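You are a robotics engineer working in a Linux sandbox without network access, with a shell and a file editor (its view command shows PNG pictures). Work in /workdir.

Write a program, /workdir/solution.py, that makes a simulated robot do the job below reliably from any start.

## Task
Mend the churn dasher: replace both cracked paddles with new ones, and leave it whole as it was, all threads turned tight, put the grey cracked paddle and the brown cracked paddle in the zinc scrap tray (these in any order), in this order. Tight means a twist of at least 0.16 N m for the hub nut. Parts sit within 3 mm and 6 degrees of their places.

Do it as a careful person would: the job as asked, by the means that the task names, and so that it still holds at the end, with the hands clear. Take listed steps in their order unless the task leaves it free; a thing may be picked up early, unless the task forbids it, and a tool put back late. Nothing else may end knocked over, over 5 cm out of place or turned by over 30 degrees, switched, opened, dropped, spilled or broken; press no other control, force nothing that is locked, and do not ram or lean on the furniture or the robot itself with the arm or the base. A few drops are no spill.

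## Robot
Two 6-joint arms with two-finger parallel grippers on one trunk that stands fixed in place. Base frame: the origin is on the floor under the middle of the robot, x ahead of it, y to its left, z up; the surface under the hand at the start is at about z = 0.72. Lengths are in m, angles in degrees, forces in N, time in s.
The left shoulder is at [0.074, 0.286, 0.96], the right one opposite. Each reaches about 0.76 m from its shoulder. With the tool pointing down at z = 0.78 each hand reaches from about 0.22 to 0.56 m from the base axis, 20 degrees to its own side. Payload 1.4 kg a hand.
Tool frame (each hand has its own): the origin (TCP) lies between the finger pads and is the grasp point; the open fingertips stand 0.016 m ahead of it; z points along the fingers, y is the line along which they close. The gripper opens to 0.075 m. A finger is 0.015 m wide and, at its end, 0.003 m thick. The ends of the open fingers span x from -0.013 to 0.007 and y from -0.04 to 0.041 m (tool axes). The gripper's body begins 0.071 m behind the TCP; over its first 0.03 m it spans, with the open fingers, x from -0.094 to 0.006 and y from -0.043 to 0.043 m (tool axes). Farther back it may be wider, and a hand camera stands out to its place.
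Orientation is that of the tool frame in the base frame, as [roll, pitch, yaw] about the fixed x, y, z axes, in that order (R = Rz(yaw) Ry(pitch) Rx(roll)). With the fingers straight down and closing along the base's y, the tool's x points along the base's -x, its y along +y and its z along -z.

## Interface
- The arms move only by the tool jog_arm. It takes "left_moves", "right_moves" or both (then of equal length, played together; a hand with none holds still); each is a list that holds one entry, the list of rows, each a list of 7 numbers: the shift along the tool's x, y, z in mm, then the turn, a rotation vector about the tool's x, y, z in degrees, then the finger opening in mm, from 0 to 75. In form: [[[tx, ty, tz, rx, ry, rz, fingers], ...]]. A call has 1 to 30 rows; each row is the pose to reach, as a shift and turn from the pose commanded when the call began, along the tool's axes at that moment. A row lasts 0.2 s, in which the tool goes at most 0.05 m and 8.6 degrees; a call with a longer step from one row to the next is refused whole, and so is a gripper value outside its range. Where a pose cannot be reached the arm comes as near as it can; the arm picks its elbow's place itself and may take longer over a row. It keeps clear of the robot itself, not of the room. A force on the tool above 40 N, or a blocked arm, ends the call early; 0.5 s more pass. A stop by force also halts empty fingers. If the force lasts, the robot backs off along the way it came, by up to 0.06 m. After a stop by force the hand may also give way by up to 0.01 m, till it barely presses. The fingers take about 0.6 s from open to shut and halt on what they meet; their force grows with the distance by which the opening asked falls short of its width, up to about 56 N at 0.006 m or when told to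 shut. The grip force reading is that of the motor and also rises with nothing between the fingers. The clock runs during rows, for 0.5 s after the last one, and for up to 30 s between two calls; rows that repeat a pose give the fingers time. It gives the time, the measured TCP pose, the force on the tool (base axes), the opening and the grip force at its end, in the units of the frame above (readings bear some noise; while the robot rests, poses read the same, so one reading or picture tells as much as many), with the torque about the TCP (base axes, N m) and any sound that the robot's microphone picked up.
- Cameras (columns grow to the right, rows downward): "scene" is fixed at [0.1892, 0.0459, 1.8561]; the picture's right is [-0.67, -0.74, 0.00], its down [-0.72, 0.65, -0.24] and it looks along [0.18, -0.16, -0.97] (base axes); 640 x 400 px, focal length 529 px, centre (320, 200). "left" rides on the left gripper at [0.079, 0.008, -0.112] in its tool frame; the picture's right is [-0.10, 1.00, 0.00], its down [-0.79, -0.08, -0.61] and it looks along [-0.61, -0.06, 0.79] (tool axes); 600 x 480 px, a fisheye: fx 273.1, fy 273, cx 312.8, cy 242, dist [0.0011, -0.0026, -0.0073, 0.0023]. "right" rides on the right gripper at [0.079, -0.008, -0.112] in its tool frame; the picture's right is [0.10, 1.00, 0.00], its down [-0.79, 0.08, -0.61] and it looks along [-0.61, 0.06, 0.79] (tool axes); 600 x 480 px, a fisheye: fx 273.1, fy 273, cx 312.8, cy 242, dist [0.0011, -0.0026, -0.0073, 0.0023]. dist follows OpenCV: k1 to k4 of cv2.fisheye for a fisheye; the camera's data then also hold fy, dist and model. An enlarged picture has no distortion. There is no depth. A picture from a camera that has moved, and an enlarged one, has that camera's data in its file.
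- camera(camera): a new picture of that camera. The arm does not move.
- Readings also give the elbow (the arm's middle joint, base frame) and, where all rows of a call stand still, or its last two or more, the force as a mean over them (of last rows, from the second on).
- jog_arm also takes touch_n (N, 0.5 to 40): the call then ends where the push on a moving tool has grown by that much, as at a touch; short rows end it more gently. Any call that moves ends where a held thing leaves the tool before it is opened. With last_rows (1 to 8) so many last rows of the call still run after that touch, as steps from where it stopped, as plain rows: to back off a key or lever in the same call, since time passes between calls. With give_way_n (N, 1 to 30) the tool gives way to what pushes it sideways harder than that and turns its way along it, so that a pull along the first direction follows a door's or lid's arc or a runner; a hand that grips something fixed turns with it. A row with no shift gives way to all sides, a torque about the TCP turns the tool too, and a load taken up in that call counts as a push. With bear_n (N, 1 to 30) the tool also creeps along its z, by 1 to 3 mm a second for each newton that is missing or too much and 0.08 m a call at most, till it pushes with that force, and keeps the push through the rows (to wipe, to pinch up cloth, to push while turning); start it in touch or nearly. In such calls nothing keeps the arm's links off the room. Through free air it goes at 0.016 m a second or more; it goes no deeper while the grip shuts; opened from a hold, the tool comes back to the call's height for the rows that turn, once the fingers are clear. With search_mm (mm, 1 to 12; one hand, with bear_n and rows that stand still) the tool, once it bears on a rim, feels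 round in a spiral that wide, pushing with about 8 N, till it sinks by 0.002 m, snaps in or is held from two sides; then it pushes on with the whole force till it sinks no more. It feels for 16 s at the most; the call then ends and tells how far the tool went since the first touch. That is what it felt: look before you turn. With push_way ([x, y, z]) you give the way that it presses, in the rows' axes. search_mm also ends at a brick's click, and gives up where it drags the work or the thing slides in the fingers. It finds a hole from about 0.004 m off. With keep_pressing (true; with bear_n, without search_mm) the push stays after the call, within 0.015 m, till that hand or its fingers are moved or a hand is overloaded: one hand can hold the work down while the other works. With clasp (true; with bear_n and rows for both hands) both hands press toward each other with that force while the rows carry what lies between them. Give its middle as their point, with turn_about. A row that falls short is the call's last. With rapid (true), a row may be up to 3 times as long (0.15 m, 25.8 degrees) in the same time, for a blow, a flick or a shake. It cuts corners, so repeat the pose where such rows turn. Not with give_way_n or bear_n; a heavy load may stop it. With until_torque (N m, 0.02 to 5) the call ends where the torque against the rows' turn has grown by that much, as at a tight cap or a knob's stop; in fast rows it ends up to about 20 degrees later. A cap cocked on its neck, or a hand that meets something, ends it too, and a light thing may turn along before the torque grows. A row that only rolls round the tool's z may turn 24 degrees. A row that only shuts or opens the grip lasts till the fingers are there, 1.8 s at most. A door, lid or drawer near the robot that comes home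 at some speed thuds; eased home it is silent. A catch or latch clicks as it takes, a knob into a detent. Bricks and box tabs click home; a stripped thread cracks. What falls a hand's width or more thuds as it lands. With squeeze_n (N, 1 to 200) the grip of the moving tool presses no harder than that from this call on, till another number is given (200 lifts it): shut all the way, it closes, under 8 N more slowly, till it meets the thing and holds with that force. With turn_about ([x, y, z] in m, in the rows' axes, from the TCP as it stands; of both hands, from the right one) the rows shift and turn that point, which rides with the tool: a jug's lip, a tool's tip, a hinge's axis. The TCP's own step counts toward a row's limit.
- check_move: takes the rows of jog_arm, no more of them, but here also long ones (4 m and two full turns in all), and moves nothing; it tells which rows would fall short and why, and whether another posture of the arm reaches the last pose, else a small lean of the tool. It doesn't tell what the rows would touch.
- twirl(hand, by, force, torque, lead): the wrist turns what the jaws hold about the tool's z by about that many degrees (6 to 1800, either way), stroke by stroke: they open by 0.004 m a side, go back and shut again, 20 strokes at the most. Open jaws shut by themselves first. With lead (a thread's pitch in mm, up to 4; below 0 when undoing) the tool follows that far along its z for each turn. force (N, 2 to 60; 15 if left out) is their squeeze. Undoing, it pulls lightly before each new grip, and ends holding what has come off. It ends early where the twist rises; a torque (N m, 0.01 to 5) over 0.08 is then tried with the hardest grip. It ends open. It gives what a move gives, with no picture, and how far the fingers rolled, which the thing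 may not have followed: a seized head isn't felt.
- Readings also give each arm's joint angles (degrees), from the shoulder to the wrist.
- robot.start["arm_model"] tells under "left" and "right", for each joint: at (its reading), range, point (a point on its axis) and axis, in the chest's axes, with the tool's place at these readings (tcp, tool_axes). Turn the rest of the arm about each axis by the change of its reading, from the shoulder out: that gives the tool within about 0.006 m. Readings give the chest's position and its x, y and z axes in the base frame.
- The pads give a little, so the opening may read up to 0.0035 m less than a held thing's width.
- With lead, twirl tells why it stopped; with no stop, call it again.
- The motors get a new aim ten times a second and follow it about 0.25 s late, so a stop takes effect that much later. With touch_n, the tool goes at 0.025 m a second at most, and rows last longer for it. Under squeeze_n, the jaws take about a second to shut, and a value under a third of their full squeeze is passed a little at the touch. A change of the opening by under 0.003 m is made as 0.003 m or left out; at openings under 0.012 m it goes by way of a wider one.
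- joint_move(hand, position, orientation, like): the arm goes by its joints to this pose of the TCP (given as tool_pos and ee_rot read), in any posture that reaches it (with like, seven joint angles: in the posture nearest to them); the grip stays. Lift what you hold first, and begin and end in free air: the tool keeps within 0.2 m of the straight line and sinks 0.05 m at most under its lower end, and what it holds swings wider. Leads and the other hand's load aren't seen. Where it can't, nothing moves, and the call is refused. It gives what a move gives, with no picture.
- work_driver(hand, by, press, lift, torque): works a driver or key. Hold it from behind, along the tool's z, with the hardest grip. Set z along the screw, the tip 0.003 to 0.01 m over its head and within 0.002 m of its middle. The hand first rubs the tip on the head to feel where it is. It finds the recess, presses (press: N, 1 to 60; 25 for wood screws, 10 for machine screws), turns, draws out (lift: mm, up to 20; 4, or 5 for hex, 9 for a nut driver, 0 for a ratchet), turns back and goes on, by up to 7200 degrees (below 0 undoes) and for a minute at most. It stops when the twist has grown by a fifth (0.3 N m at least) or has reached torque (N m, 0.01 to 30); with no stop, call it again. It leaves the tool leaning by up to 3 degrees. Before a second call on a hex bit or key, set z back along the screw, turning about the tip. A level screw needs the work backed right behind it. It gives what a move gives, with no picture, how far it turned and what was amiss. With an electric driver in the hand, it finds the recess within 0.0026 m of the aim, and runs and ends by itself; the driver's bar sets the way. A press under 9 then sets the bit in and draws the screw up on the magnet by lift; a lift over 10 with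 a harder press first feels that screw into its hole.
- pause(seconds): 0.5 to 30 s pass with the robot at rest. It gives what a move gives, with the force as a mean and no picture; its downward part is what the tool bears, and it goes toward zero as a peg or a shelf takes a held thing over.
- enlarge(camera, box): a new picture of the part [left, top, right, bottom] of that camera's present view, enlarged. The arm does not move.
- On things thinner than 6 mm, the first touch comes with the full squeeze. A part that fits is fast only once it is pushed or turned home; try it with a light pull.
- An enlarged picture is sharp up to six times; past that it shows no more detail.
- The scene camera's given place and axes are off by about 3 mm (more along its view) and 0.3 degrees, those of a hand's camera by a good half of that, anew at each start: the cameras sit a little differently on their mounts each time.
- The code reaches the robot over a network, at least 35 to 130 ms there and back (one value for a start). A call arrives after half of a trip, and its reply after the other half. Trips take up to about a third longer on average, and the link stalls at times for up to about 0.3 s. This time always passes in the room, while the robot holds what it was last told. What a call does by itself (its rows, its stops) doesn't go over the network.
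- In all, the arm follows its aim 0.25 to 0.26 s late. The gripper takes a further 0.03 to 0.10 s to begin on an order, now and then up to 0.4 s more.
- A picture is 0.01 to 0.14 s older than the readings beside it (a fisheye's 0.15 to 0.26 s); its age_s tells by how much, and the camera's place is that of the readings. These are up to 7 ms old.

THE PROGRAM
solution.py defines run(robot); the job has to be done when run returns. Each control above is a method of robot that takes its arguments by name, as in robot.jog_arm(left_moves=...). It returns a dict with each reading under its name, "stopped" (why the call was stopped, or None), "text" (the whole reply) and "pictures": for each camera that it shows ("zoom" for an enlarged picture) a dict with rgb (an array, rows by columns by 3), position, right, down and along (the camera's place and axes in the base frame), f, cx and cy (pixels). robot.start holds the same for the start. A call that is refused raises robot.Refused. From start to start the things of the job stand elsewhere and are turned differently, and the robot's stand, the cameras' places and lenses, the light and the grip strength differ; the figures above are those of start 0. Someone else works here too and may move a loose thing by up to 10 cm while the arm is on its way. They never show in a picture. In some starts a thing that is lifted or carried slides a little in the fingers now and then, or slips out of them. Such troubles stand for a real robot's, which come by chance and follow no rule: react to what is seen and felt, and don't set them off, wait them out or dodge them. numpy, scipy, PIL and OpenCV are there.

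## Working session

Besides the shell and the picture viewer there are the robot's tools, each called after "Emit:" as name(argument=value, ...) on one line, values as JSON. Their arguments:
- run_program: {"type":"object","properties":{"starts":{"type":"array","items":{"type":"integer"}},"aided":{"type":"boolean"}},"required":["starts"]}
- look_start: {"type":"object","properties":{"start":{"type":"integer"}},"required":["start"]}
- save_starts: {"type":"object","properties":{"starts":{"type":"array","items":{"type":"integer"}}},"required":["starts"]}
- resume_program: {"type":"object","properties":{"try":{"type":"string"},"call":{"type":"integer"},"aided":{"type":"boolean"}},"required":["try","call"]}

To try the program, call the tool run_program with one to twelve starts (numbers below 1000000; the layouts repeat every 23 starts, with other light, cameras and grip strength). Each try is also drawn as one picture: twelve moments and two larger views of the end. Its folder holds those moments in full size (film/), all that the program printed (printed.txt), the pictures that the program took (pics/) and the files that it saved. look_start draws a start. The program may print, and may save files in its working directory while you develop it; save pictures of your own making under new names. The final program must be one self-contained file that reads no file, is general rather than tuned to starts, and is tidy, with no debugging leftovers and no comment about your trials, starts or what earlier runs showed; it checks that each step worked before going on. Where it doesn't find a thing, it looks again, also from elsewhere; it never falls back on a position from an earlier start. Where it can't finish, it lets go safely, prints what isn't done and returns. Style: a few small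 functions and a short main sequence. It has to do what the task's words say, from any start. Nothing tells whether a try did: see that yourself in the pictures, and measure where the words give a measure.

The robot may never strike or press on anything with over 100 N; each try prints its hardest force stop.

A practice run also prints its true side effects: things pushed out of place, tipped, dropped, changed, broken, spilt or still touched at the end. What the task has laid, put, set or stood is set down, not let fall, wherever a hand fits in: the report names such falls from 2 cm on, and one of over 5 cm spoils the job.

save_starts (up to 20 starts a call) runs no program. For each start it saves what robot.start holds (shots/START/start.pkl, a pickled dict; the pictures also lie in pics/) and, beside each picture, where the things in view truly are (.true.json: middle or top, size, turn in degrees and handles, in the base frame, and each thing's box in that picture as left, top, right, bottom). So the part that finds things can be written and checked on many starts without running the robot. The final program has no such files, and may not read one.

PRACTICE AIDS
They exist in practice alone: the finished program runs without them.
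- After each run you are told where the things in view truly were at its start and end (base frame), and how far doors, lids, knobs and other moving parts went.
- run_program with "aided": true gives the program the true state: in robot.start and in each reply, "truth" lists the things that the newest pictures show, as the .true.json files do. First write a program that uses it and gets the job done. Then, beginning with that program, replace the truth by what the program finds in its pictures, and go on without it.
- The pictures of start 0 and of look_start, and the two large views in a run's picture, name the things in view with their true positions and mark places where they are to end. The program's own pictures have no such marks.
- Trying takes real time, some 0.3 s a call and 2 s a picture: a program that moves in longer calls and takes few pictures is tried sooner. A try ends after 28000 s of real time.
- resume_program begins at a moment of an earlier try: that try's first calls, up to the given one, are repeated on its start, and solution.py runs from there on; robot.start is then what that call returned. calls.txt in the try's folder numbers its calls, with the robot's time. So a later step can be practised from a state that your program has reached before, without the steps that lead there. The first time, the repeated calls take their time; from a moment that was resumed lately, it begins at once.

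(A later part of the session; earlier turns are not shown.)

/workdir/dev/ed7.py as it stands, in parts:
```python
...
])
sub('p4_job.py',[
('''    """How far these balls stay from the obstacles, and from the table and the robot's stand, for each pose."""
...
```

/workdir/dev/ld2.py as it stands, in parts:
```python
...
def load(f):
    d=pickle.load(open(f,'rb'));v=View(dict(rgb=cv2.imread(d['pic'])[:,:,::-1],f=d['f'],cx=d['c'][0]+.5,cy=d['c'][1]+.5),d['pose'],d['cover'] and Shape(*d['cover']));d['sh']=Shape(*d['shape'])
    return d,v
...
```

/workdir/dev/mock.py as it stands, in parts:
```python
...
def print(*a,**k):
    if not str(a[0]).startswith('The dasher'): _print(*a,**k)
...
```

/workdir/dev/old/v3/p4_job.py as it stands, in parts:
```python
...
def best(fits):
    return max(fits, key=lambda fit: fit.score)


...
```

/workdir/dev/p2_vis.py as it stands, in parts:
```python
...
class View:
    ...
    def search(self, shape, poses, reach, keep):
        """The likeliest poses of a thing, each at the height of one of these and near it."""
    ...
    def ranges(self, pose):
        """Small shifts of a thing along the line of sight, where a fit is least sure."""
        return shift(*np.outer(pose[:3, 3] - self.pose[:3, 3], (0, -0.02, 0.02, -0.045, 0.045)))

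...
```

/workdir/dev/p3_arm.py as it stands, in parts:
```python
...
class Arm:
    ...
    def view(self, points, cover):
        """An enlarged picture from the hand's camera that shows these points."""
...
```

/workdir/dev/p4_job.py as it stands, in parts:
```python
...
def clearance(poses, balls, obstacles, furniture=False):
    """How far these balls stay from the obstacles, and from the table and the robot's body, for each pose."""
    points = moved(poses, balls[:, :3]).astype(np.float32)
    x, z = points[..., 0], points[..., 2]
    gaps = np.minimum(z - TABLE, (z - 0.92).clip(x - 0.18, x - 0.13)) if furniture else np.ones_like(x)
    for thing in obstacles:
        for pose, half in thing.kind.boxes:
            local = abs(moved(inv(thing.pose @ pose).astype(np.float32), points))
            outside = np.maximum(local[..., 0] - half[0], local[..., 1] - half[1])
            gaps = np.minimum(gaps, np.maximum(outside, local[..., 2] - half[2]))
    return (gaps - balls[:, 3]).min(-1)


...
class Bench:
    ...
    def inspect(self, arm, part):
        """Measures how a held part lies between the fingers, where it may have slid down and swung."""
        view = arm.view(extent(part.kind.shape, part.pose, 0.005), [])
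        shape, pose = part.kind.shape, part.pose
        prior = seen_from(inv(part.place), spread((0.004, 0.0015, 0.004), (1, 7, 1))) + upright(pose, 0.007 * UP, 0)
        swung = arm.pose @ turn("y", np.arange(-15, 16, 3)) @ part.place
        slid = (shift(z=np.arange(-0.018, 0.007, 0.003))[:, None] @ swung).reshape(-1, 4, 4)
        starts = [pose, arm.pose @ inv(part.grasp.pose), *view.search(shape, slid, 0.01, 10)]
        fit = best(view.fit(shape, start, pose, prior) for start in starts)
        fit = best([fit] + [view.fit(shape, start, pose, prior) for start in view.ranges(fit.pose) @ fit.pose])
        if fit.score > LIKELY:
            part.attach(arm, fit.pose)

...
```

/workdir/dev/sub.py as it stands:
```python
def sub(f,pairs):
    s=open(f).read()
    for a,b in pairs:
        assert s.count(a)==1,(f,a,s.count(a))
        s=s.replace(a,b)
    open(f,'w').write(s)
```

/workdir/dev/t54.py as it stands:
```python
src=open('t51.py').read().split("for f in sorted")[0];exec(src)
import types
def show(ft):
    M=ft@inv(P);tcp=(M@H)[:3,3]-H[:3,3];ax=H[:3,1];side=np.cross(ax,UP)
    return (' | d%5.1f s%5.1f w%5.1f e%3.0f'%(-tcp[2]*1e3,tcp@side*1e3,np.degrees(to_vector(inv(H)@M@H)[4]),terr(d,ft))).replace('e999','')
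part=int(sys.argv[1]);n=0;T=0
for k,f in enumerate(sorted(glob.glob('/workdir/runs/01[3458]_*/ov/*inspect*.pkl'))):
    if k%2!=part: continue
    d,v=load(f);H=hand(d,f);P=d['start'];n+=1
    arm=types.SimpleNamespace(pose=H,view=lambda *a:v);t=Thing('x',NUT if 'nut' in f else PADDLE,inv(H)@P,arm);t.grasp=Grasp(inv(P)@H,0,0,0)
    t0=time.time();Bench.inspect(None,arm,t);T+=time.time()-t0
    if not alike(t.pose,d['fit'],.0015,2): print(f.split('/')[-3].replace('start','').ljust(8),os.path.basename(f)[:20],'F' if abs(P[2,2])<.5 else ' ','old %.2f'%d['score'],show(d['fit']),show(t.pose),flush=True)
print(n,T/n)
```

```bash
cd /workdir/dev; python3 - <<'EOF'
from sub import sub
sub('p4_job.py',[
('''        starts = [pose, arm.pose @ inv(part.grasp.pose), *view.search(shape, slid, 0.01, 10)]
        fit = best(view.fit(shape, start, pose, prior) for start in starts)
        fit = best([fit] + [view.fit(shape, start, pose, prior) for start in view.ranges(fit.pose) @ fit.pose])
''','''        starts = [pose, arm.pose @ inv(part.grasp.pose), *view.search(shape, slid, 0.01, 10)]
        fits = [view.fit(shape, start, pose, prior) for start in starts]
        fits += [view.fit(shape, start, pose, prior) for start in view.ranges(pose) @ best(fits).pose]
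        fit = best(fits) if best(fits).score > fits[0].score + 0.04 else fits[0]
''')])
EOF
export OMP_NUM_THREADS=1; python3 t54.py 0 > o1.txt & python3 t54.py 1 > o2.txt; wait; sort o1.txt o2.txt;  (python3 mock.py 0 1 2 3 4 5 6 7 8 9 10 11 > m1.txt 2>&1 & python3 mock.py 12 13 14 15 16 17 18 19 20 21 22 > m2.txt 2>&1; wait); cat m1.txt m2.txt | tail -30
```

```text
013_11   173_inspect_new_padd   old 0.58  | d  1.8 s  1.6 w  4.5 e  5  | d -1.4 s -2.3 w  2.4 e  4
013_11   232_inspect_new_padd   old 0.49  | d  3.4 s -2.5 w  3.4 e  4  | d  4.3 s -4.2 w  0.9 e  4
013_13   124_inspect_brown_pa   old 0.57  | d  0.7 s -0.4 w -1.1 e  4  | d  2.7 s -1.8 w  2.9 e  1
013_3    152_inspect_new_padd   old 0.54  | d  2.1 s  1.9 w  7.8 e  5  | d -0.8 s  4.9 w 15.0 e  7
013_5    079_inspect_grey_pad   old 0.66  | d -0.2 s  0.9 w  0.7 e  4  | d -1.8 s -1.2 w -0.3 e  3
013_5    151_inspect_new_padd   old 0.55  | d -1.6 s -5.8 w -2.3 e  5  | d -4.6 s -3.9 w  2.7 e  8
014_10   190_inspect_new_padd   old 0.45  | d -1.1 s -0.3 w -2.0 e 11  | d  9.5 s -0.2 w -6.9 e  0
014_10   193_inspect_new_padd   old 0.44  | d  6.3 s -4.0 w-14.7 e  8  | d 16.9 s -0.3 w -7.5 e  4
014_10   196_inspect_new_padd   old 0.48  | d  5.9 s -0.7 w  6.2 e  6  | d 11.9 s  1.5 w  7.2 e  3
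014_11   133_inspect_brown_pa   old 0.57  | d -0.3 s  0.6 w  0.9 e  4  | d  0.9 s -1.5 w -2.3 e  4
014_15   178_inspect_new_padd   old 0.54  | d  6.2 s  0.9 w -3.1 e  6  | d  8.1 s  0.1 w  0.6 e  2
014_8    167_inspect_new_padd   old 0.60  | d  0.6 s  1.0 w  0.6 e  5  | d -0.5 s -0.6 w -0.1 e  5
015_46   170_inspect_new_padd   old 0.47  | d  7.1 s -2.0 w 10.8   | d  5.6 s -4.6 w  2.6 
015_51   119_inspect_brown_pa   old 0.66  | d  1.2 s  2.2 w -0.9   | d -0.0 s -0.1 w -0.0 
015_51   140_inspect_new_padd   old 0.48  | d  4.2 s -2.3 w-13.9   | d 12.0 s -1.3 w -5.8 
015_52   151_inspect_new_padd   old 0.67  | d  3.0 s -3.4 w -7.6   | d  4.2 s -1.9 w -7.0 
018_101  221_inspect_new_padd   old 0.66  | d  1.6 s  2.6 w  0.8   | d  0.3 s  1.0 w -0.0 
018_102  216_inspect_new_padd   old 0.58  | d  4.9 s -4.6 w  2.8   | d  4.4 s -1.6 w -0.2 
018_122  170_inspect_new_padd   old 0.70  | d  3.8 s  3.3 w  1.5   | d  1.5 s  1.4 w  0.6 
018_122  193_inspect_new_padd   old 0.64  | d  1.4 s  1.6 w  1.0   | d -0.3 s -0.4 w -0.1 
018_135  198_inspect_new_padd   old 0.72  | d  1.3 s  1.7 w  0.9   | d -1.3 s -1.5 w -0.7 
018_51   116_inspect_brown_pa   old 0.66  | d 16.5 s  3.2 w 25.3   | d -0.3 s -0.8 w  0.1 
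464 0.5486110279272343
464 0.556064251681854
0  t 511 calls 237 pics 67 cpu 7.8 clear 9(overlook) link 75 margin 6 huR7 crR8 crR8 neL9 neR8 neL9 neR8 huR9 crR4 crR9 crL2 
1  t 466 calls 215 pics 63 cpu 13.2 clear 8(clear_away) link 53 margin 7 huR7 crR8 crR9 neL9 neR8 neL9 neR8 huR9 crR1 crR4 
2  t 491 calls 225 pics 63 cpu 9.5 clear 9(overlook) link 91 margin 5 huR7 crR8 crR8 neL9 neR8 neL9 neR8 huR9 crL4 crR3 
3  t 476 calls 215 pics 63 cpu 12.4 clear 6(set_down) link 64 margin 5 huR7 crR8 crR9 neL9 neR8 neL9 neR8 huR9 crR2 crR1 
4  t 482 calls 217 pics 63 cpu 6.1 clear 9(overlook) link 92 margin 6 huR7 crR8 crR8 neL9 neR8 neL9 neR8 huR9 crL4 crR4 
5  t 486 calls 223 pics 63 cpu 11.7 clear 9(overlook) link 73 margin 6 huR7 crR8 crR8 neL9 neR8 neL9 neR8 huR9 crR4 crR7^ 
6  t 487 calls 223 pics 63 cpu 5.6 clear 9(overlook) link 64 margin 5 huR7 crR8 crR8 neL8 neR8 neL9 neR8 huR9 crR4 crR3 
7  t 483 calls 223 pics 63 cpu 4.7 clear 9(overlook) link 63 margin 6 huR7 crR8 crR8 neL9 neR8 neL9 neR8 huR9 crR4 crR2 
8  t 508 calls 237 pics 67 cpu 11.2 clear 9(overlook) link 61 margin 6 huR7 crR8 crR8 neL9 neR8 neL9 neR8 huR9 crR4 crR9 crL1 
9  t 497 calls 230 pics 67 cpu 8.4 clear 9(overlook) link 56 margin 6 huR7 crR8 crR8 neL9 neR8 neL9 neR8 huR9 crR4 crR9 crR2 
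10  t 475 calls 215 pics 63 cpu 5.5 clear 9(overlook) link 81 margin 5 huR7 crR8 crR8 neL9 neR8 neL9 neR8 huR9 crR4 crR3 
11  t 508 calls 251 pics 63 cpu 5.7 clear 7(clear_away) link 60 margin 5 huR7 crR8 crR8 neL9 neR8 neL9 neR8 huR9 crR4 crR4 
12  t 475 calls 217 pics 63 cpu 7.6 clear 9(overlook) link 71 margin 5 huR7 crR8 crR8 neL9 neR8 neL9 neR8 huR9 crR4 crR3 
13  t 517 calls 260 pics 63 cpu 15.6 clear 9(overlook) link 72 margin 6 huR7 crR9 crL7 neL9 neR8 neL9 neR7 huR9 crL4 crL7^ 
14  t 529 calls 247 pics 67 cpu 12.6 clear 9(overlook) link 92 margin 6 huR7 crR8 crR8 neL8 neR8 neL9 neR8 huR9 crR7 crL4 crL4 
15  t 515 calls 260 pics 63 cpu 8.9 clear 9(overlook) link 68 margin 6 huR7 crR9 crL7 neL9 neR8 neL9 neR7 huR9 crL4 crL2 
16  t 468 calls 215 pics 63 cpu 7.5 clear 7(clear_away) link 50 margin 5 huR7 crR8 crR9 neL9 neR8 neL9 neR8 huR9 crR2 crR3 
17  t 539 calls 265 pics 67 cpu 7.6 clear 8(travel) link 39 margin 7 huR7 crR8 crR9 neL9 neR8 neL9 neR8 huR9 crR9 crR4 crL4 
18  t 485 calls 223 pics 63 cpu 5.7 clear 9(overlook) link 64 margin 5 huR7 crR8 crR8 neL9 neR8 neL9 neR8 huR9 crR4 crR3 
19  t 499 calls 228 pics 67 cpu 7.3 clear 9(overlook) link 56 margin 9 huR7 crR8 crR8 neL9 neR8 neL9 neR8 huR9 crR4 crR9 crR3 
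20  t 517 calls 260 pics 63 cpu 6.9 clear 9(overlook) link 92 margin 6 huR7 crR8 crL7 neL9 neR8 neL9 neR7 huR9 crL4 crL4 
21  t 503 calls 229 pics 67 cpu 6.4 clear 9(overlook) link 56 margin 8 huR7 crR8 crR8 neL9 neR8 neL9 neR8 huR9 crR4 crR9 crL2 
22  t 519 calls 262 pics 63 cpu 7.0 clear 9(overlook) link 55 margin 6 huR7 crR8 crL7 neL9 neR8 neL9 neR7 huR9 crL4 crL3 
```

```bash
cd /workdir/dev; export OMP_NUM_THREADS=1; python3 mock.py -v 1 3 16 9 21| grep -v -e LINK | grep -e 'cracked' -e '^[0-9]' -e CLOSE | cut -c1-220; sed -i 's/(z - 0.92).clip(x - 0.18, x - 0.13)/(z - 0.92).clip(x - 0.173, x - 0.13)/' p4_job.py;  python3 mock.py 1 3 16 9 21 17
```

```text
    cracked right w 0.009 lean -30 [410 -175 765|0 0 -150] False ease 0.88 [ 18.  20. 116.  15.  -6. -10.] in tray  
    cracked right w 0.009 lean -20 [340 -455 765|0 0 150] False ease 1.00 [-29.  17. 118.  26.   0.   1.] in tray  
    cracked right w 0.065 lean -40 [578 -80 730|90 3 -94] True ease 0.15 [28. 54. 77. 13. 18. 27.] in tray [48 8 10|90 3 180] [583 -128 720|0 0 86]
    cracked right w 0.065 lean -28 [573 -163 730|-90 3 176] True ease 0.45 [  8.  65.  48.  59. -27. -76.] in tray [-36 8 10|-90 3 90] [583 -128 720|0 0 86]
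  CLOSE [ 17.  17.  19.  32.  30.  29.  31.  29.  44.  58.  72.  85.  98. 109. 100.  74.  51.  31.  15.   8.   9.] dasher [  82.    0. -120.   30.] [243 -499 1001|-180 2 151] from [  7.  59.  46.  66. -27. -78.] [569 -20
1  t 466 calls 215 pics 63 cpu 8.2 clear 8(clear_away) link 53 margin 7 huR7 crR8 crR9 neL9 neR8 neL9 neR8 huR9 crR1 crR4 
    cracked right w 0.009 lean -30 [585 -385 765|0 0 150] False ease 0.88 [-7. 50. 64. 38. 11. 20.] in tray  
    cracked right w 0.009 lean -20 [340 -350 765|0 0 150] False ease 1.00 [ -9.  11. 126.  25.   7.  20.] in tray  
    cracked right w 0.065 lean -40 [353 3 730|90 3 37] True ease 0.24 [ 32.  54.  73.  61. -40. -97.] in tray [-42 8 10|90 3 180] [315 -16 720|0 0 -143]
    cracked right w 0.065 lean -40 [281 -31 730|90 3 22] True ease 0.15 [ 33.  35. 111.  27. -40. -75.] in tray [36 -8 10|90 3 165] [315 -16 720|0 0 -143]
  CLOSE [50. 70. 77. 84. 81. 75. 64. 52. 47. 50. 47. 34. 38. 46. 50. 53. 57. 52. 47. 26.  7.  6.  7.  9.] new paddle [  82.    0. -120.   30.] [300 -57 828|178 40 -71] from [-27.  63.  47.  66. -50.  95.] [582 -390 845|-
3  t 476 calls 215 pics 63 cpu 7.4 clear 6(set_down) link 64 margin 5 huR7 crR8 crR9 neL9 neR8 neL9 neR8 huR9 crR2 crR1 
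    cracked right w 0.009 lean -30 [445 -455 765|0 0 150] False ease 0.88 [-21.  28. 104.  19.   5.   8.] in tray  
    cracked right w 0.009 lean -20 [340 -385 765|0 0 150] False ease 1.00 [-16.  12. 124.  25.   5.  13.] in tray  
    cracked right w 0.065 lean -40 [310 -69 730|90 3 -20] True ease 0.28 [ 30.  27. 135. -14. -26. -31.] in tray [-42 -8 10|90 3 0] [352 -76 720|0 0 -20]
    cracked right w 0.065 lean -28 [383 -96 730|90 3 -20] True ease 0.34 [ 24.  34. 110.  18. -22. -42.] in tray [36 -8 10|90 3 0] [352 -76 720|0 0 -20]
  CLOSE [ 18.  23.  30.  33.  36.  34.  25.  31.  44.  57.  71.  88. 101.  83.  65.  48.  32.  18.   9.   7.   9.] dasher [  82.    0. -120.   30.] [241 -499 1001|-180 2 150] from [ 23.  24. 110.  28. -22. -43.] [372 -13
16  t 468 calls 215 pics 63 cpu 6.5 clear 7(clear_away) link 50 margin 5 huR7 crR8 crR9 neL9 neR8 neL9 neR8 huR9 crR2 crR3 
    cracked right w 0.009 lean -30 [375 -455 765|0 0 180] False ease 0.88 [-30.  18. 119.  17. -15. -27.] in tray  
    cracked right w 0.009 lean -30 [585 -385 765|0 0 150] False ease 0.88 [-7. 50. 64. 38. 11. 20.] in tray  
    cracked right w 0.065 lean -28 [384 5 730|90 3 -58] True ease 0.45 [ 44.  39. 102.  11.   3.  12.] in tray [-36 8 10|90 3 180] [372 40 720|0 0 122]
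    cracked right w 0.009 lean -20 [375 -420 765|0 0 150] False ease 1.00 [-20.  20. 113.  27.   3.   9.] in tray  
    cracked right w 0.065 lean -28 [360 89 730|90 3 -58] True ease 0.23 [54. 46. 88. 19.  8. 21.] in tray [48 -16 10|90 3 180] [372 40 720|0 0 122]
9  t 497 calls 230 pics 67 cpu 8.3 clear 9(overlook) link 56 margin 6 huR7 crR8 crR8 neL9 neR8 neL9 neR8 huR9 crR4 crR9 crR2 
    cracked right w 0.009 lean -30 [375 -455 765|0 0 180] False ease 0.88 [-30.  18. 119.  17. -15. -27.] in tray  
    cracked right w 0.009 lean -30 [585 -385 765|0 0 150] False ease 0.88 [-7. 50. 64. 38. 11. 20.] in tray  
    cracked right w 0.065 lean -28 [473 43 730|90 3 -109] True ease 0.45 [46. 61. 55. 49. 24. 62.] in tray [36 8 10|90 3 0] [477 80 720|0 0 -109]
    cracked right w 0.009 lean -20 [270 70 765|0 0 -30] False ease 1.00 [ 58.  43.  73.  65. -20. -92.] in tray  
    cracked left w 0.065 lean -40 [483 122 730|90 3 -109] True ease 0.28 [-25.  38. 112. -10.  -6.  -3.] in tray [-42 -8 10|90 3 0] [477 80 720|0 0 -109]
21  t 503 calls 229 pics 67 cpu 6.7 clear 9(overlook) link 56 margin 8 huR7 crR8 crR8 neL9 neR8 neL9 neR8 huR9 crR4 crR9 crL2 
1  t 466 calls 215 pics 63 cpu 10.2 clear 8(clear_away) link 53 margin 7 huR7 crR8 crR9 neL9 neR8 neL9 neR8 huR9 crR2 crR4 
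3  t 475 calls 215 pics 63 cpu 9.9 clear 7(clear_away) link 78 margin 9 huR7 crR8 crR9 neL9 neR8 neL9 neR8 huR9 crR4 crR2 
16  t 468 calls 215 pics 63 cpu 6.5 clear 7(clear_away) link 50 margin 5 huR7 crR8 crR9 neL9 neR8 neL9 neR8 huR9 crR4 crR3 
9  t 476 calls 217 pics 63 cpu 6.2 clear 8(clear_away) link 70 margin 6 huR7 crR8 crR8 neL9 neR8 neL9 neR8 huR9 crR4 crR3 
21  t 503 calls 229 pics 67 cpu 6.6 clear 9(overlook) link 56 margin 8 huR7 crR8 crR8 neL9 neR8 neL9 neR8 huR9 crR4 crR9 crL2 
17  t 520 calls 252 pics 63 cpu 5.6 clear 9(overlook) link 92 margin 6 huR7 crR8 crR9 neL9 neR8 neL9 neR8 huR9 crR3 crL4 
```

```bash
cd /workdir/dev; python3 - <<'EOF'
import pickle,numpy as np
np.set_printoptions(precision=1,suppress=True)
L=pickle.load(open('/workdir/runs/018_start107/rec.pkl','rb'))
for i in (170,171,172,179,186,193,201,209):
    n,k,r=L[i];print(i,n,[x for x in k if 'moves' not in x],r if isinstance(r,str) else '');print(np.array(k['right_moves'][0]))
EOF
```

```text
170 jog_arm [] 
[[ -3.2  -4.2 -16.    0.8   0.8   0.1  36. ]
 [  2.   -3.2  -8.5   0.6   0.3   0.5  36. ]
 [  5.7  -2.5  -3.3   0.4   0.    0.7  36. ]]
171 jog_arm [] 
[[ 0.  0.  0.  0. -0.  0. 36.]]
172 jog_arm [] row 1 steps farther than a row can; nothing moved
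[[-26.  -11.3 -42.9   2.7   0.2  -1.5  36. ]
 [-32.2 -11.3 -53.8   2.7   0.2  -1.5  36. ]
 [-36.5 -11.2 -61.4   2.7   0.2  -1.5  36. ]]
179 jog_arm [] row 1 steps farther than a row can; nothing moved
[[-25.4 -10.7 -44.6   2.7   0.4  -1.4  36. ]
 [-31.6 -10.6 -55.5   2.7   0.4  -1.4  36. ]
 [-35.9 -10.6 -63.2   2.7   0.4  -1.4  36. ]]
186 jog_arm [] row 1 steps farther than a row can; nothing moved
[[-24.4  -9.1 -42.8   2.3   0.5  -1.2  36. ]
 [-30.5  -9.  -53.7   2.3   0.5  -1.3  36. ]
 [-34.8  -8.9 -61.3   2.3   0.6  -1.3  36. ]]
193 jog_arm [] 
[[-24.4  -9.9 -41.8   2.5   0.3  -1.3  36. ]
 [-30.5  -9.9 -52.7   2.5   0.3  -1.3  36. ]
 [-34.9  -9.8 -60.4   2.5   0.3  -1.4  36. ]]
201 jog_arm [] 
[[-23.7  -9.6 -42.3   2.6   0.3  -1.3  36. ]
 [-29.8  -9.5 -53.2   2.6   0.3  -1.3  36. ]
 [-34.2  -9.5 -60.8   2.6   0.3  -1.3  36. ]]
209 jog_arm [] row 1 steps farther than a row can; nothing moved
[[-24.9  -9.7 -42.4   2.4   0.2  -1.2  36. ]
 [-31.   -9.7 -53.2   2.4   0.2  -1.3  36. ]
 [-35.4  -9.6 -60.9   2.4   0.2  -1.3  36. ]]
```

```bash
cd /workdir/dev; ls; wc -l p*.py; cat build.sh; cat p5_do.py
```

```text
ba.py
build.sh
cal.pkl
ck.py
dbg.py
dev.txt
e1.py
e2.py
e3.py
e4.py
e5.py
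e6.py
e7.py
ed.py
ed6.py
ed7.py
embed.py
items.pkl
items2.pkl
kin.py
ld.py
ld2.py
lg.sh
lib0.py
m1.txt
m2.txt
mock.py
mont.py
o1.txt
o2.txt
old
p1_geo.py
p2_vis.py
p3_arm.py
p4_job.py
p5_do.py
probe.py
rec.py
rp.py
rpall.sh
seq.pkl
sub.py
t1.py
t10.py
t11.py
t12.py
t13.py
t14.py
t15.py
t16.py
t17.py
t18.py
t19.py
t2.py
t20.py
t21.py
t22.py
t23.py
t24.py
t25.py
t26.py
t27.py
t28.py
t29.py
t3.py
t30.py
t31.py
t32.py
t33.py
t34.py
t35.py
t36.py
t37.py
t38.py
t4.py
t40.py
t41.py
t42.py
t43.py
t44.py
t45.py
t46.py
t47.py
t48.py
t49.py
t5.py
t50.py
t51.py
t52.py
t53.py
t54.py
t6.py
t7.py
t8.py
t9.py
vis0.py
x0.py
x1.py
  251 p1_geo.py
  177 p2_vis.py
  261 p3_arm.py
  231 p4_job.py
  440 p5_do.py
   26 probe.py
 1386 total
#!/bin/sh
cd /workdir/dev; cat p1_geo.py p2_vis.py p3_arm.py p4_job.py p5_do.py "$@" > ../solution.py; python3 -m py_compile ../solution.py && echo built


# ---------------------------------------------------------------- planning grasps

Leg = namedtuple("Leg", "arm grasp twin goals worth last")


def rise(bench, part, base):
    """How far a part has to be raised to come free of a base."""
    return 0.11 if base is bench.hub and part.kind is PADDLE else 0.05


def ease(bench, arm, part, grasp, poses, lift):
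    """How comfortably, from 0 to 1, a hand can take or leave a part at these poses; less where it has failed."""
    hands = poses @ grasp.pose
    result = (arm.margin(hands) - 7) / 15
    for way in (lambda hand: shift(z=lift) @ hand, hover):
        some = result > 0
        result[some] = np.minimum(result[some], (arm.margin(way(hands[some])) - 5) / 10)
    balls, obstacles = hand_balls(grasp.opening), bench.others(part)
    for way, least in (hands, 0), (hover(hands), 0.009):
        some = result > 0
        result[some] = np.minimum(result[some], (arm_clearance(arm, way[some], balls, obstacles) - least) / 0.008)
    result = result.clip(0, 1) * (1 - grasp.cost)
    for setback in bench.setbacks:
        result[alike(hands, setback[arm], 0.075, 15)] *= 0.4
    return result


def free_spots(bench, part, aside):
    """Poses on the table with room around them, and how good each is."""
    spots = shift(z=TABLE) @ grid(np.arange(0.27, 0.6, 0.035), np.arange(-0.455, 0.46, 0.035),
                                  np.arange(0, 360, 30), part.kind.stances)
    room = clearance(spots, part.balls()[::2], bench.others(part))
    worth = ((room - 0.025) / 0.05).clip(0, 1)
    if aside:
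        worth *= (0.3 + 2.5 * abs(spots[:, 1, 3])).clip(0, 1)
    return spots[worth > 0], worth[worth > 0]


def plan(bench, part, base, goals, worth, aside=False):
    """The first leg of the best way to one of the goals; each further grasp quarters a way's value."""
    holds = list(product(bench.arms, part.kind.grasps))
    if part.base in bench.arms:
        firsts = [(part.base, part.grasp._replace(pose=inv(part.place)), np.eye(4), 1)]
    else:
        twins, lift = part.kind.twins, rise(bench, part, part.base)
        eases = [ease(bench, arm, part, grasp, part.pose @ twins, lift) for arm, grasp in holds]
        firsts = [(*hold, twins[each.argmax()], each.max()) for hold, each in zip(holds, eases) if each.any()]
    lift, leg, value = rise(bench, part, base), None, 0
    for depth in range(4):
        values = [first * (ease(bench, arm, part, grasp, goals, lift) * worth).max(initial=0)
                  for arm, grasp, _, first in firsts]
        if max(values, default=0) / 4 ** depth > value and (depth or not aside):
            leg, value = Leg(*firsts[np.argmax(values)][:3], goals, worth, depth == 0), max(values) / 4 ** depth
        if value > 0.1 / 4 ** depth:
            break
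        onward = [(ease(bench, arm, part, grasp, goals, lift) * worth).max(initial=0) for arm, grasp in holds]
        goals, worth = free_spots(bench, part, aside)
        lift = rise(bench, part, None)
        worth = worth * np.max([then * ease(bench, arm, part, grasp, goals, lift)
                                for (arm, grasp), then in zip(holds, onward) if then > 0] or [0], axis=0)
        goals, worth = goals[worth > 0], worth[worth > 0]
    if not leg:
        raise Trouble(f"no hand can move the {part.name} to its place")
    return leg


def choose(bench, part, leg, base):
    """The goal that suits the way the part is held best, a near one before a far one."""
    grasp = leg.grasp._replace(pose=inv(part.place))
    values = ease(bench, leg.arm, part, grasp, leg.goals, rise(bench, part, base)) * leg.worth
    distances, angles = apart(part.pose, leg.goals)
    if values.max() <= 0:
        raise Trouble(f"the {part.name} is held the wrong way")
    return leg.goals[np.argmax(values / (1 + distances + angles / 900))]


# ---------------------------------------------------------------- moving parts

def confirm(bench, arm, thing):
    """Looks at a thing and at what carries it; whichever is not there counts as lost."""
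    if thing.base and thing.base is not bench.tray:
        confirm(bench, arm, thing.base)
    bench.look(arm, thing, 0.005 if thing.base in (bench.hub, bench.rest) else 0.02)


def take(arm, part, pose, grasp):
    """Notes that a part is held: the fingers have centred it, but it may lie off within their plane."""
    slip = to_vector(inv(arm.pose) @ pose @ grasp.pose) * (1, 0, 1, 0, 1, 0)
    part.attach(arm, arm.pose @ to_pose(slip) @ inv(grasp.pose))
    part.grasp, arm.holds = grasp, arm.reading("opening")


def release(arm, part, base):
    part.attach(base, part.pose)
    arm.push(arm.pose)
    arm.fingers(part.grasp.opening)
    arm.back_off()


def pick(bench, part, leg):
    arm, grasp, base, before = leg.arm, leg.grasp, part.base, part.pose
    bench.travel(arm, hover(before @ leg.twin @ grasp.pose), grasp.opening)
    confirm(bench, arm, part)
    if not alike(before, part.pose, 0.012, 12):
        raise Trouble(f"the {part.name} has been moved")
    pose = part.pose @ leg.twin
    if not arm.descend(pose @ grasp.pose) or abs(arm.fingers(0) - grasp.width) > 0.005:
        arm.fingers(grasp.opening)
        arm.back_off()
        raise Trouble(f"the fingers missed the {part.name}")
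    take(arm, part, pose, grasp)
    if arm.push(shift(z=rise(bench, part, base)) @ arm.pose):
        release(arm, part, base)
        raise Trouble(f"the {part.name} does not come free")
    bench.inspect(arm, part)


def set_down(bench, part, leg, base):
    """Puts a held part on the table or into the tray."""
    arm, goal = leg.arm, choose(bench, part, leg, base)
    bench.travel(arm, shift(z=rise(bench, part, base)) @ goal @ inv(part.place))
    bench.inspect(arm, part)
    if base:
        place = inv(base.pose) @ goal
        confirm(bench, arm, base)
        goal = level(base.kind, base.pose) @ place
    arm.move(shift(z=0.03 if base else 0.012) @ goal @ inv(part.place), tries=1)
    arm.push(shift(z=-0.007) @ goal @ inv(part.place), 0.04)
    if (part.pose - goal)[2, 3] > 0.018:
        arm.back_off()
        raise Trouble(f"the {part.name} does not go down")
    release(arm, part, base)
    part.attach(base, shift(*(part.pose - goal)[:2, 3]) @ goal)
    confirm(bench, arm, part)


def set_aside(bench, part):
    set_down(bench, part, Leg(part.base, part.grasp, None, *free_spots(bench, part, False), False), None)


def enter(arm, part, mouth, depth):
    """Dabs a part onto a mouth, each time where that is likeliest to be, till it has sunk in."""
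    hand, steps = mouth @ inv(part.place), np.linspace(-0.004, 0.004, 17)
    spots = np.array(list(product(steps, steps)))
    odds = np.exp(-(norm(spots, axis=1) / 0.0025) ** 2)
    for _ in range(16):
        spot = spots[odds.argmax()]
        arm.move(shift(*spot, 0.005) @ hand, 0.03, 0.0012)
        arm.push(shift(*spot, -0.008) @ hand, 0.03)
        *spot, height = (part.pose - mouth)[:3, 3]
        if height < -0.004:
            arm.push(shift(*spot, -depth - 0.007) @ hand, 0.04)
            if (part.pose - mouth)[2, 3] < 0.003 - depth:
                return True
        odds *= 1 - 0.85 * np.exp(-(norm(spots - spot, axis=1) / 0.0012) ** 2)
    return False


def press_home(arm, part, home):
    """Pushes a held part down, ever harder; tells whether it has come near its home."""
    for extra in 0.005, 0.012, 0.02:
        height = (part.pose - home)[2, 3]
        if height > 0.002:
            arm.push(shift(z=-height - extra) @ arm.pose, touch_n=10 + 600 * extra)
    return (part.pose - home)[2, 3] < 0.012


def mate(bench, part, leg):
    """Lowers a held part into its slot or onto the stud; tells whether it has gone home."""
    arm, hub = leg.arm, bench.hub
    seat = inv(hub.pose) @ choose(bench, part, leg, hub)
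    mouth, home = (0.0903, 0) if part.kind is PADDLE else (STUD_TOP - HUB_TOP, THREAD)
    bench.travel(arm, hub.pose @ shift(z=mouth + 0.02) @ seat @ inv(part.place))
    confirm(bench, arm, hub)
    bench.inspect(arm, part)
    top, bottom = hub.pose @ shift(z=[mouth, home]) @ seat
    if not (enter(arm, part, top, min(mouth - home, 0.013)) and press_home(arm, part, bottom)):
        arm.push(shift(z=(top - part.pose)[2, 3] + 0.03) @ arm.pose)
        set_aside(bench, part)
        raise Trouble(f"the {part.name} does not go in")
    release(arm, part, hub)
    part.place = shift(z=home) @ seat
    confirm(bench, arm, hub)
    return bench.gauge(arm, part, seat) < home + 0.002


def advance(bench, part, base, goals, worth=1, aside=False):
    """Moves a part one grasp nearer to its goals; tells whether it has arrived, or stands aside."""
    leg = plan(bench, part, base, goals, worth, aside)
    if part.base not in bench.arms:
        pick(bench, part, leg)
    if leg.last and base is bench.hub:
        return mate(bench, part, leg)
    set_down(bench, part, leg, base if leg.last else None)
    return leg.last or aside


# ---------------------------------------------------------------- the nut

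def stroke_path(bench):
    """The arm, grasp and poses for a long anticlockwise stroke on the nut, and what it gains."""
    seat = bench.hub.pose @ NUT_SEAT
    for lean, half, arm in product(range(12, 45, 6), range(90, 40, -5), bench.arms):
        yaws = arm.bearing(seat[:3, 3]) - heading(seat) + np.linspace(-half, half, 21)
        hands = seat @ turn("z", yaws) @ nut_grasp(lean)
        if arm.margin(shift(z=[[0], [0.02]]) @ hands).min() > 16:
            return arm, NUT.grasps[0]._replace(pose=nut_grasp(lean)), hands, half / 180 * NUT_PITCH
    raise Trouble("no hand can turn the nut")


def reach_nut(bench):
    """Brings open fingers around the nut in the middle of a stroke; gives the nut's height."""
    arm, _, hands, _ = stroke_path(bench)
    bench.travel(arm, hover(hands[10]), 60)
    confirm(bench, arm, bench.hub)
    height = bench.gauge(arm, bench.nut, NUT_SEAT)
    if not arm.descend(shift(z=height) @ stroke_path(bench)[2][10]):
        arm.back_off()
        raise Trouble("the fingers missed the nut")
    return height


def stroke(arm, hands, height, lift, pace=22, **options):
    """Turns the open hand back to the first pose, grips the nut there and turns it through the others."""
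    back = hands[abs(arm.inverse(hands)[:, 5] - arm.joints[5]).argmin()::-1]
    arch = 0.006 * np.sin(np.linspace(0, np.pi, len(back)))
    stopped = arm.sweep(arm.inverse(shift(z=height + arch) @ back), 60, (8, 8, 8, 8, 8, 22))
    if not stopped:
        if apart(arm.pose, shift(z=height) @ hands[0])[0] > 0.004:
            arm.move(shift(z=height) @ hands[0], tries=1)
        start, heights = arm.pose[2, 3], height + lift * np.linspace(0, 2, len(hands)).clip(0, 1)
        stopped = arm.sweep(arm.inverse(shift(z=heights) @ hands), 27, (8, 8, 8, 8, 8, pace), **options)
    if abs(arm.reading("opening") - 0.0305) > 0.002:
        arm.fingers(75)
        arm.back_off()
        raise Trouble("the fingers lost the nut")
    return arm.pose[2, 3] - start, stopped


def unscrew(bench):
    """Undoes the nut and lifts it off the stud."""
    height = reach_nut(bench)
    arm, grasp, hands, gain = stroke_path(bench)
    for _ in range(int(1.6 * THREAD / gain)):
        risen, _ = stroke(arm, hands, height, 0.011 if height + 1.5 * gain > THREAD else gain)
        if risen > 0.0055:
            arm.fingers(0)
            take(arm, bench.nut, arm.pose @ inv(grasp.pose), grasp)
            arm.push(shift(z=0.035) @ hands[-1])
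            return bench.inspect(arm, bench.nut)
        height = min(THREAD, height + gain)
    raise Trouble("the nut does not come off")


def tighten(bench):
    """Runs the nut down and tightens it, reading the twist against that of the free-running nut."""
    height, twists = reach_nut(bench), []
    arm, _, hands, gain = stroke_path(bench)
    for _ in range(int(1.8 * THREAD / gain)):
        if stroke(arm, hands[::-1], max(height, 0), -0.003, 22 if height > 0.0005 else 12, until_torque=0.25)[1]:
            break
        height -= 0.85 * gain
        twists.append(arm.reading("ft_torque")[2])
    arm.fingers(60)
    arm.back_off()
    if reach_nut(bench) > 0.0012:
        return False
    arm.fingers(0)
    pose, axis, wanted = arm.pose, shift(*bench.hub.pose[:2, 3]), np.median(twists or [0.15]) + 0.32
    for angle in range(5, 60, 3):
        if arm.reading("ft_torque")[2] < wanted:
            arm.push(axis @ turn("z", -angle) @ inv(axis) @ pose)
    tight = arm.reading("ft_torque")[2] >= wanted
    arm.fingers(60)
    arm.back_off()
    return tight


# ---------------------------------------------------------------- the steps

def study(bench, thing):
    """Looks at the dasher or the rest from several sides, which calibrates the arm beside it."""
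    arm, views = bench.arms[int(thing.pose[1, 3] > 0)], []
    top = moved(thing.pose, bench.shape(thing).marks[:, 0])[:, 2].max()
    for side in 0, -50, 50:
        bench.overlook(arm, np.r_[thing.pose[:2, 3], top + 0.05], side)
        views.append((bench.look(arm, thing, 0.03), thing.pose))
    return views


def top_colour(views, slot):
    """The colour of a fitted paddle's top edge, on a log scale."""
    top = shift(np.linspace(-0.012, 0.028, 21), 0, 0.045)
    return np.mean([np.median(view.colours(hub @ slot @ top), axis=0) for view, hub in views], axis=0)


def crack_depth(views, slot):
    """How much darker than the wood beside it a fitted paddle is between its holes, in the squarest view."""
    eyes = np.array([(inv(hub @ slot) @ view.pose)[:3, 3] for view, hub in views])
    squarest = np.argmax(abs(eyes[:, 1]) / norm(eyes, axis=1))
    view, hub = views[squarest]
    heights = np.add.outer((-0.0125, 0.0125, 0.0375), np.linspace(-0.003, 0.003, 5)).reshape(-1, 1)
    face = shift(np.linspace(-0.0015, 0.0205, 45), 0.0045 * np.sign(eyes[squarest, 1]), heights)
    light = view.colours(hub @ slot @ face).mean(2)
    beside = np.minimum(np.median(light[:, :10], axis=1), np.median(light[:, -10:], axis=1))
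    return np.median(beside - light[:, 10:-10].min(1))


def pick_out_cracked(bench):
    """Tells the cracked paddles by their cracks and their dull colour; the grey one is the bluer."""
    views = study(bench, bench.hub)
    red, green, blue = np.transpose([top_colour(views, slot) for slot in HUB_SLOTS])
    wear = np.array([crack_depth(views, slot) for slot in HUB_SLOTS]) + 0.5 * (red - 3 * green + 2 * blue)
    order = np.argsort(-wear)
    if wear[order[1]] - wear[order[2]] < 0.06 / (1 + len(bench.setbacks)):
        raise Trouble("the cracked paddles look like the sound ones")
    grey, brown = sorted(order[:2], key=lambda k: red[k] - blue[k])
    bench.cracked, bench.slots = [bench.fitted[grey], bench.fitted[brown]], HUB_SLOTS[[grey, brown]]
    bench.fitted[grey].name, bench.fitted[brown].name = "grey paddle", "brown paddle"
    return True


def check_new(bench):
    return study(bench, bench.rest)


def nut_goals(bench):
    return bench.hub.pose @ NUT_SEAT @ NUT.twins


def lies_in_tray(bench, paddle):
    place = inv(bench.tray.pose) @ paddle.pose
    return paddle.base not in bench.arms and (abs(place[:3, 3]) < (0.07, 0.045, 0.032)).all()


def tray_goals(bench, paddle):
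    """Poses for a paddle flat in the tray: best so that both lie on its floor, at worst on the other paddle."""
    places = TRAY_FLOOR @ grid(np.linspace(-0.048, 0.048, 17), np.linspace(-0.016, 0.016, 5),
                               np.arange(0, 360, 15), PADDLE.stances[1:])
    outlines = moved(places, paddle.balls()[:, :3])[..., :2]
    worth = ((((0.093, 0.068) - abs(outlines).max(1)).min(1) - 0.004) / 0.008).clip(0, 1)
    goals, spans, worth = bench.tray.pose @ places[worth > 0], outlines[worth > 0, :, 0], worth[worth > 0]
    there = [other for other in bench.cracked if other is not paddle and lies_in_tray(bench, other)]
    if there:
        onto = clearance(goals, paddle.balls(), there) < 0.005
        squarely = apart(goals, there[0].pose)[0] < 0.02
        goals, worth = shift(z=0.013 * onto) @ goals, worth * np.where(onto, 0.04 * squarely, 1)
    else:
        second = worth * np.max([ease(bench, arm, paddle, grasp, goals, rise(bench, paddle, bench.tray))
                                 for arm, grasp in product(bench.arms, PADDLE.grasps)], axis=0)
        gaps = spans.min(1) - spans.max(1)[:, None]
        room = ((np.maximum(gaps, gaps.T) - 0.006) / 0.014).clip(0, 1)
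        worth = worth * (0.1 + 2 * (room * second).max(1)).clip(0, 1)
    return goals[worth > 0], worth[worth > 0]


def take_off_nut(bench):
    if bench.nut.base is bench.hub:
        unscrew(bench)
    return not bench.nut.base or advance(bench, bench.nut, bench.hub, nut_goals(bench), aside=True)


def take_out(bench, k):
    paddle = bench.cracked[k]
    return not paddle.base or advance(bench, paddle, bench.tray, *tray_goals(bench, paddle), aside=True)


def fit_new(bench, k):
    return advance(bench, bench.new[k], bench.hub, bench.hub.pose @ bench.slots[k:k + 1])


def screw_on_nut(bench):
    on_stud = bench.nut.base is bench.hub and bench.nut.place[2, 3] < HUB_TOP + THREAD + 0.002
    return (on_stud or advance(bench, bench.nut, bench.hub, nut_goals(bench))) and tighten(bench)


def scrap(bench, k):
    paddle = bench.cracked[k]
    if not lies_in_tray(bench, paddle):
        advance(bench, paddle, bench.tray, *tray_goals(bench, paddle))
    return lies_in_tray(bench, paddle)


def persist(bench, step, *args):
    """Repeats a step until it reports that it is done, finding again whatever gets lost."""
    reason = "its check keeps failing"
    for _ in range(12):
        try:
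            for thing in bench.things:
                if thing.base in bench.arms and not thing.base.holds:
                    thing.attach(None, thing.pose)
                    thing.lost = True
                if thing.lost:
                    bench.find(thing)
            if step(bench, *args):
                return
        except (Trouble, bench.robot.Refused) as trouble:
            reason = trouble
            bench.setbacks.append({arm: arm.pose for arm in bench.arms})
    raise Trouble(reason)


def clear_away(bench):
    """Sets down whatever is still held and takes the hands out of the way."""
    for part in [part for arm in bench.arms if arm.holds for part in bench.parts(arm)]:
        set_aside(bench, part)
    bench.withdraw(bench.arms)


STEPS = [
    ("find the new paddles", check_new),
    ("find the cracked paddles", pick_out_cracked),
    ("take off the hub nut", take_off_nut),
    ("take out the grey paddle", take_out, 0),
    ("take out the brown paddle", take_out, 1),
    ("fit the first new paddle", fit_new, 0),
    ("fit the second new paddle", fit_new, 1),
    ("tighten the hub nut", screw_on_nut),
    ("put the brown paddle in the tray", scrap, 1),
    ("put the grey paddle in the tray", scrap, 0),
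]


def run(robot):
    bench, steps = Bench(robot), list(STEPS)
    try:
        for arm in bench.arms:
            arm.go_home()
        while steps:
            persist(bench, *steps[0][1:])
            steps.pop(0)
        print("The dasher is mended and the cracked paddles lie in the tray.")
    except (Trouble, robot.Refused) as trouble:
        print(f"Stopped, as {trouble}. Not done:", "; ".join(step[0] for step in steps))
    try:
        clear_away(bench)
    except (Trouble, robot.Refused) as trouble:
        print(f"The hands may not be clear, as {trouble}.")
```

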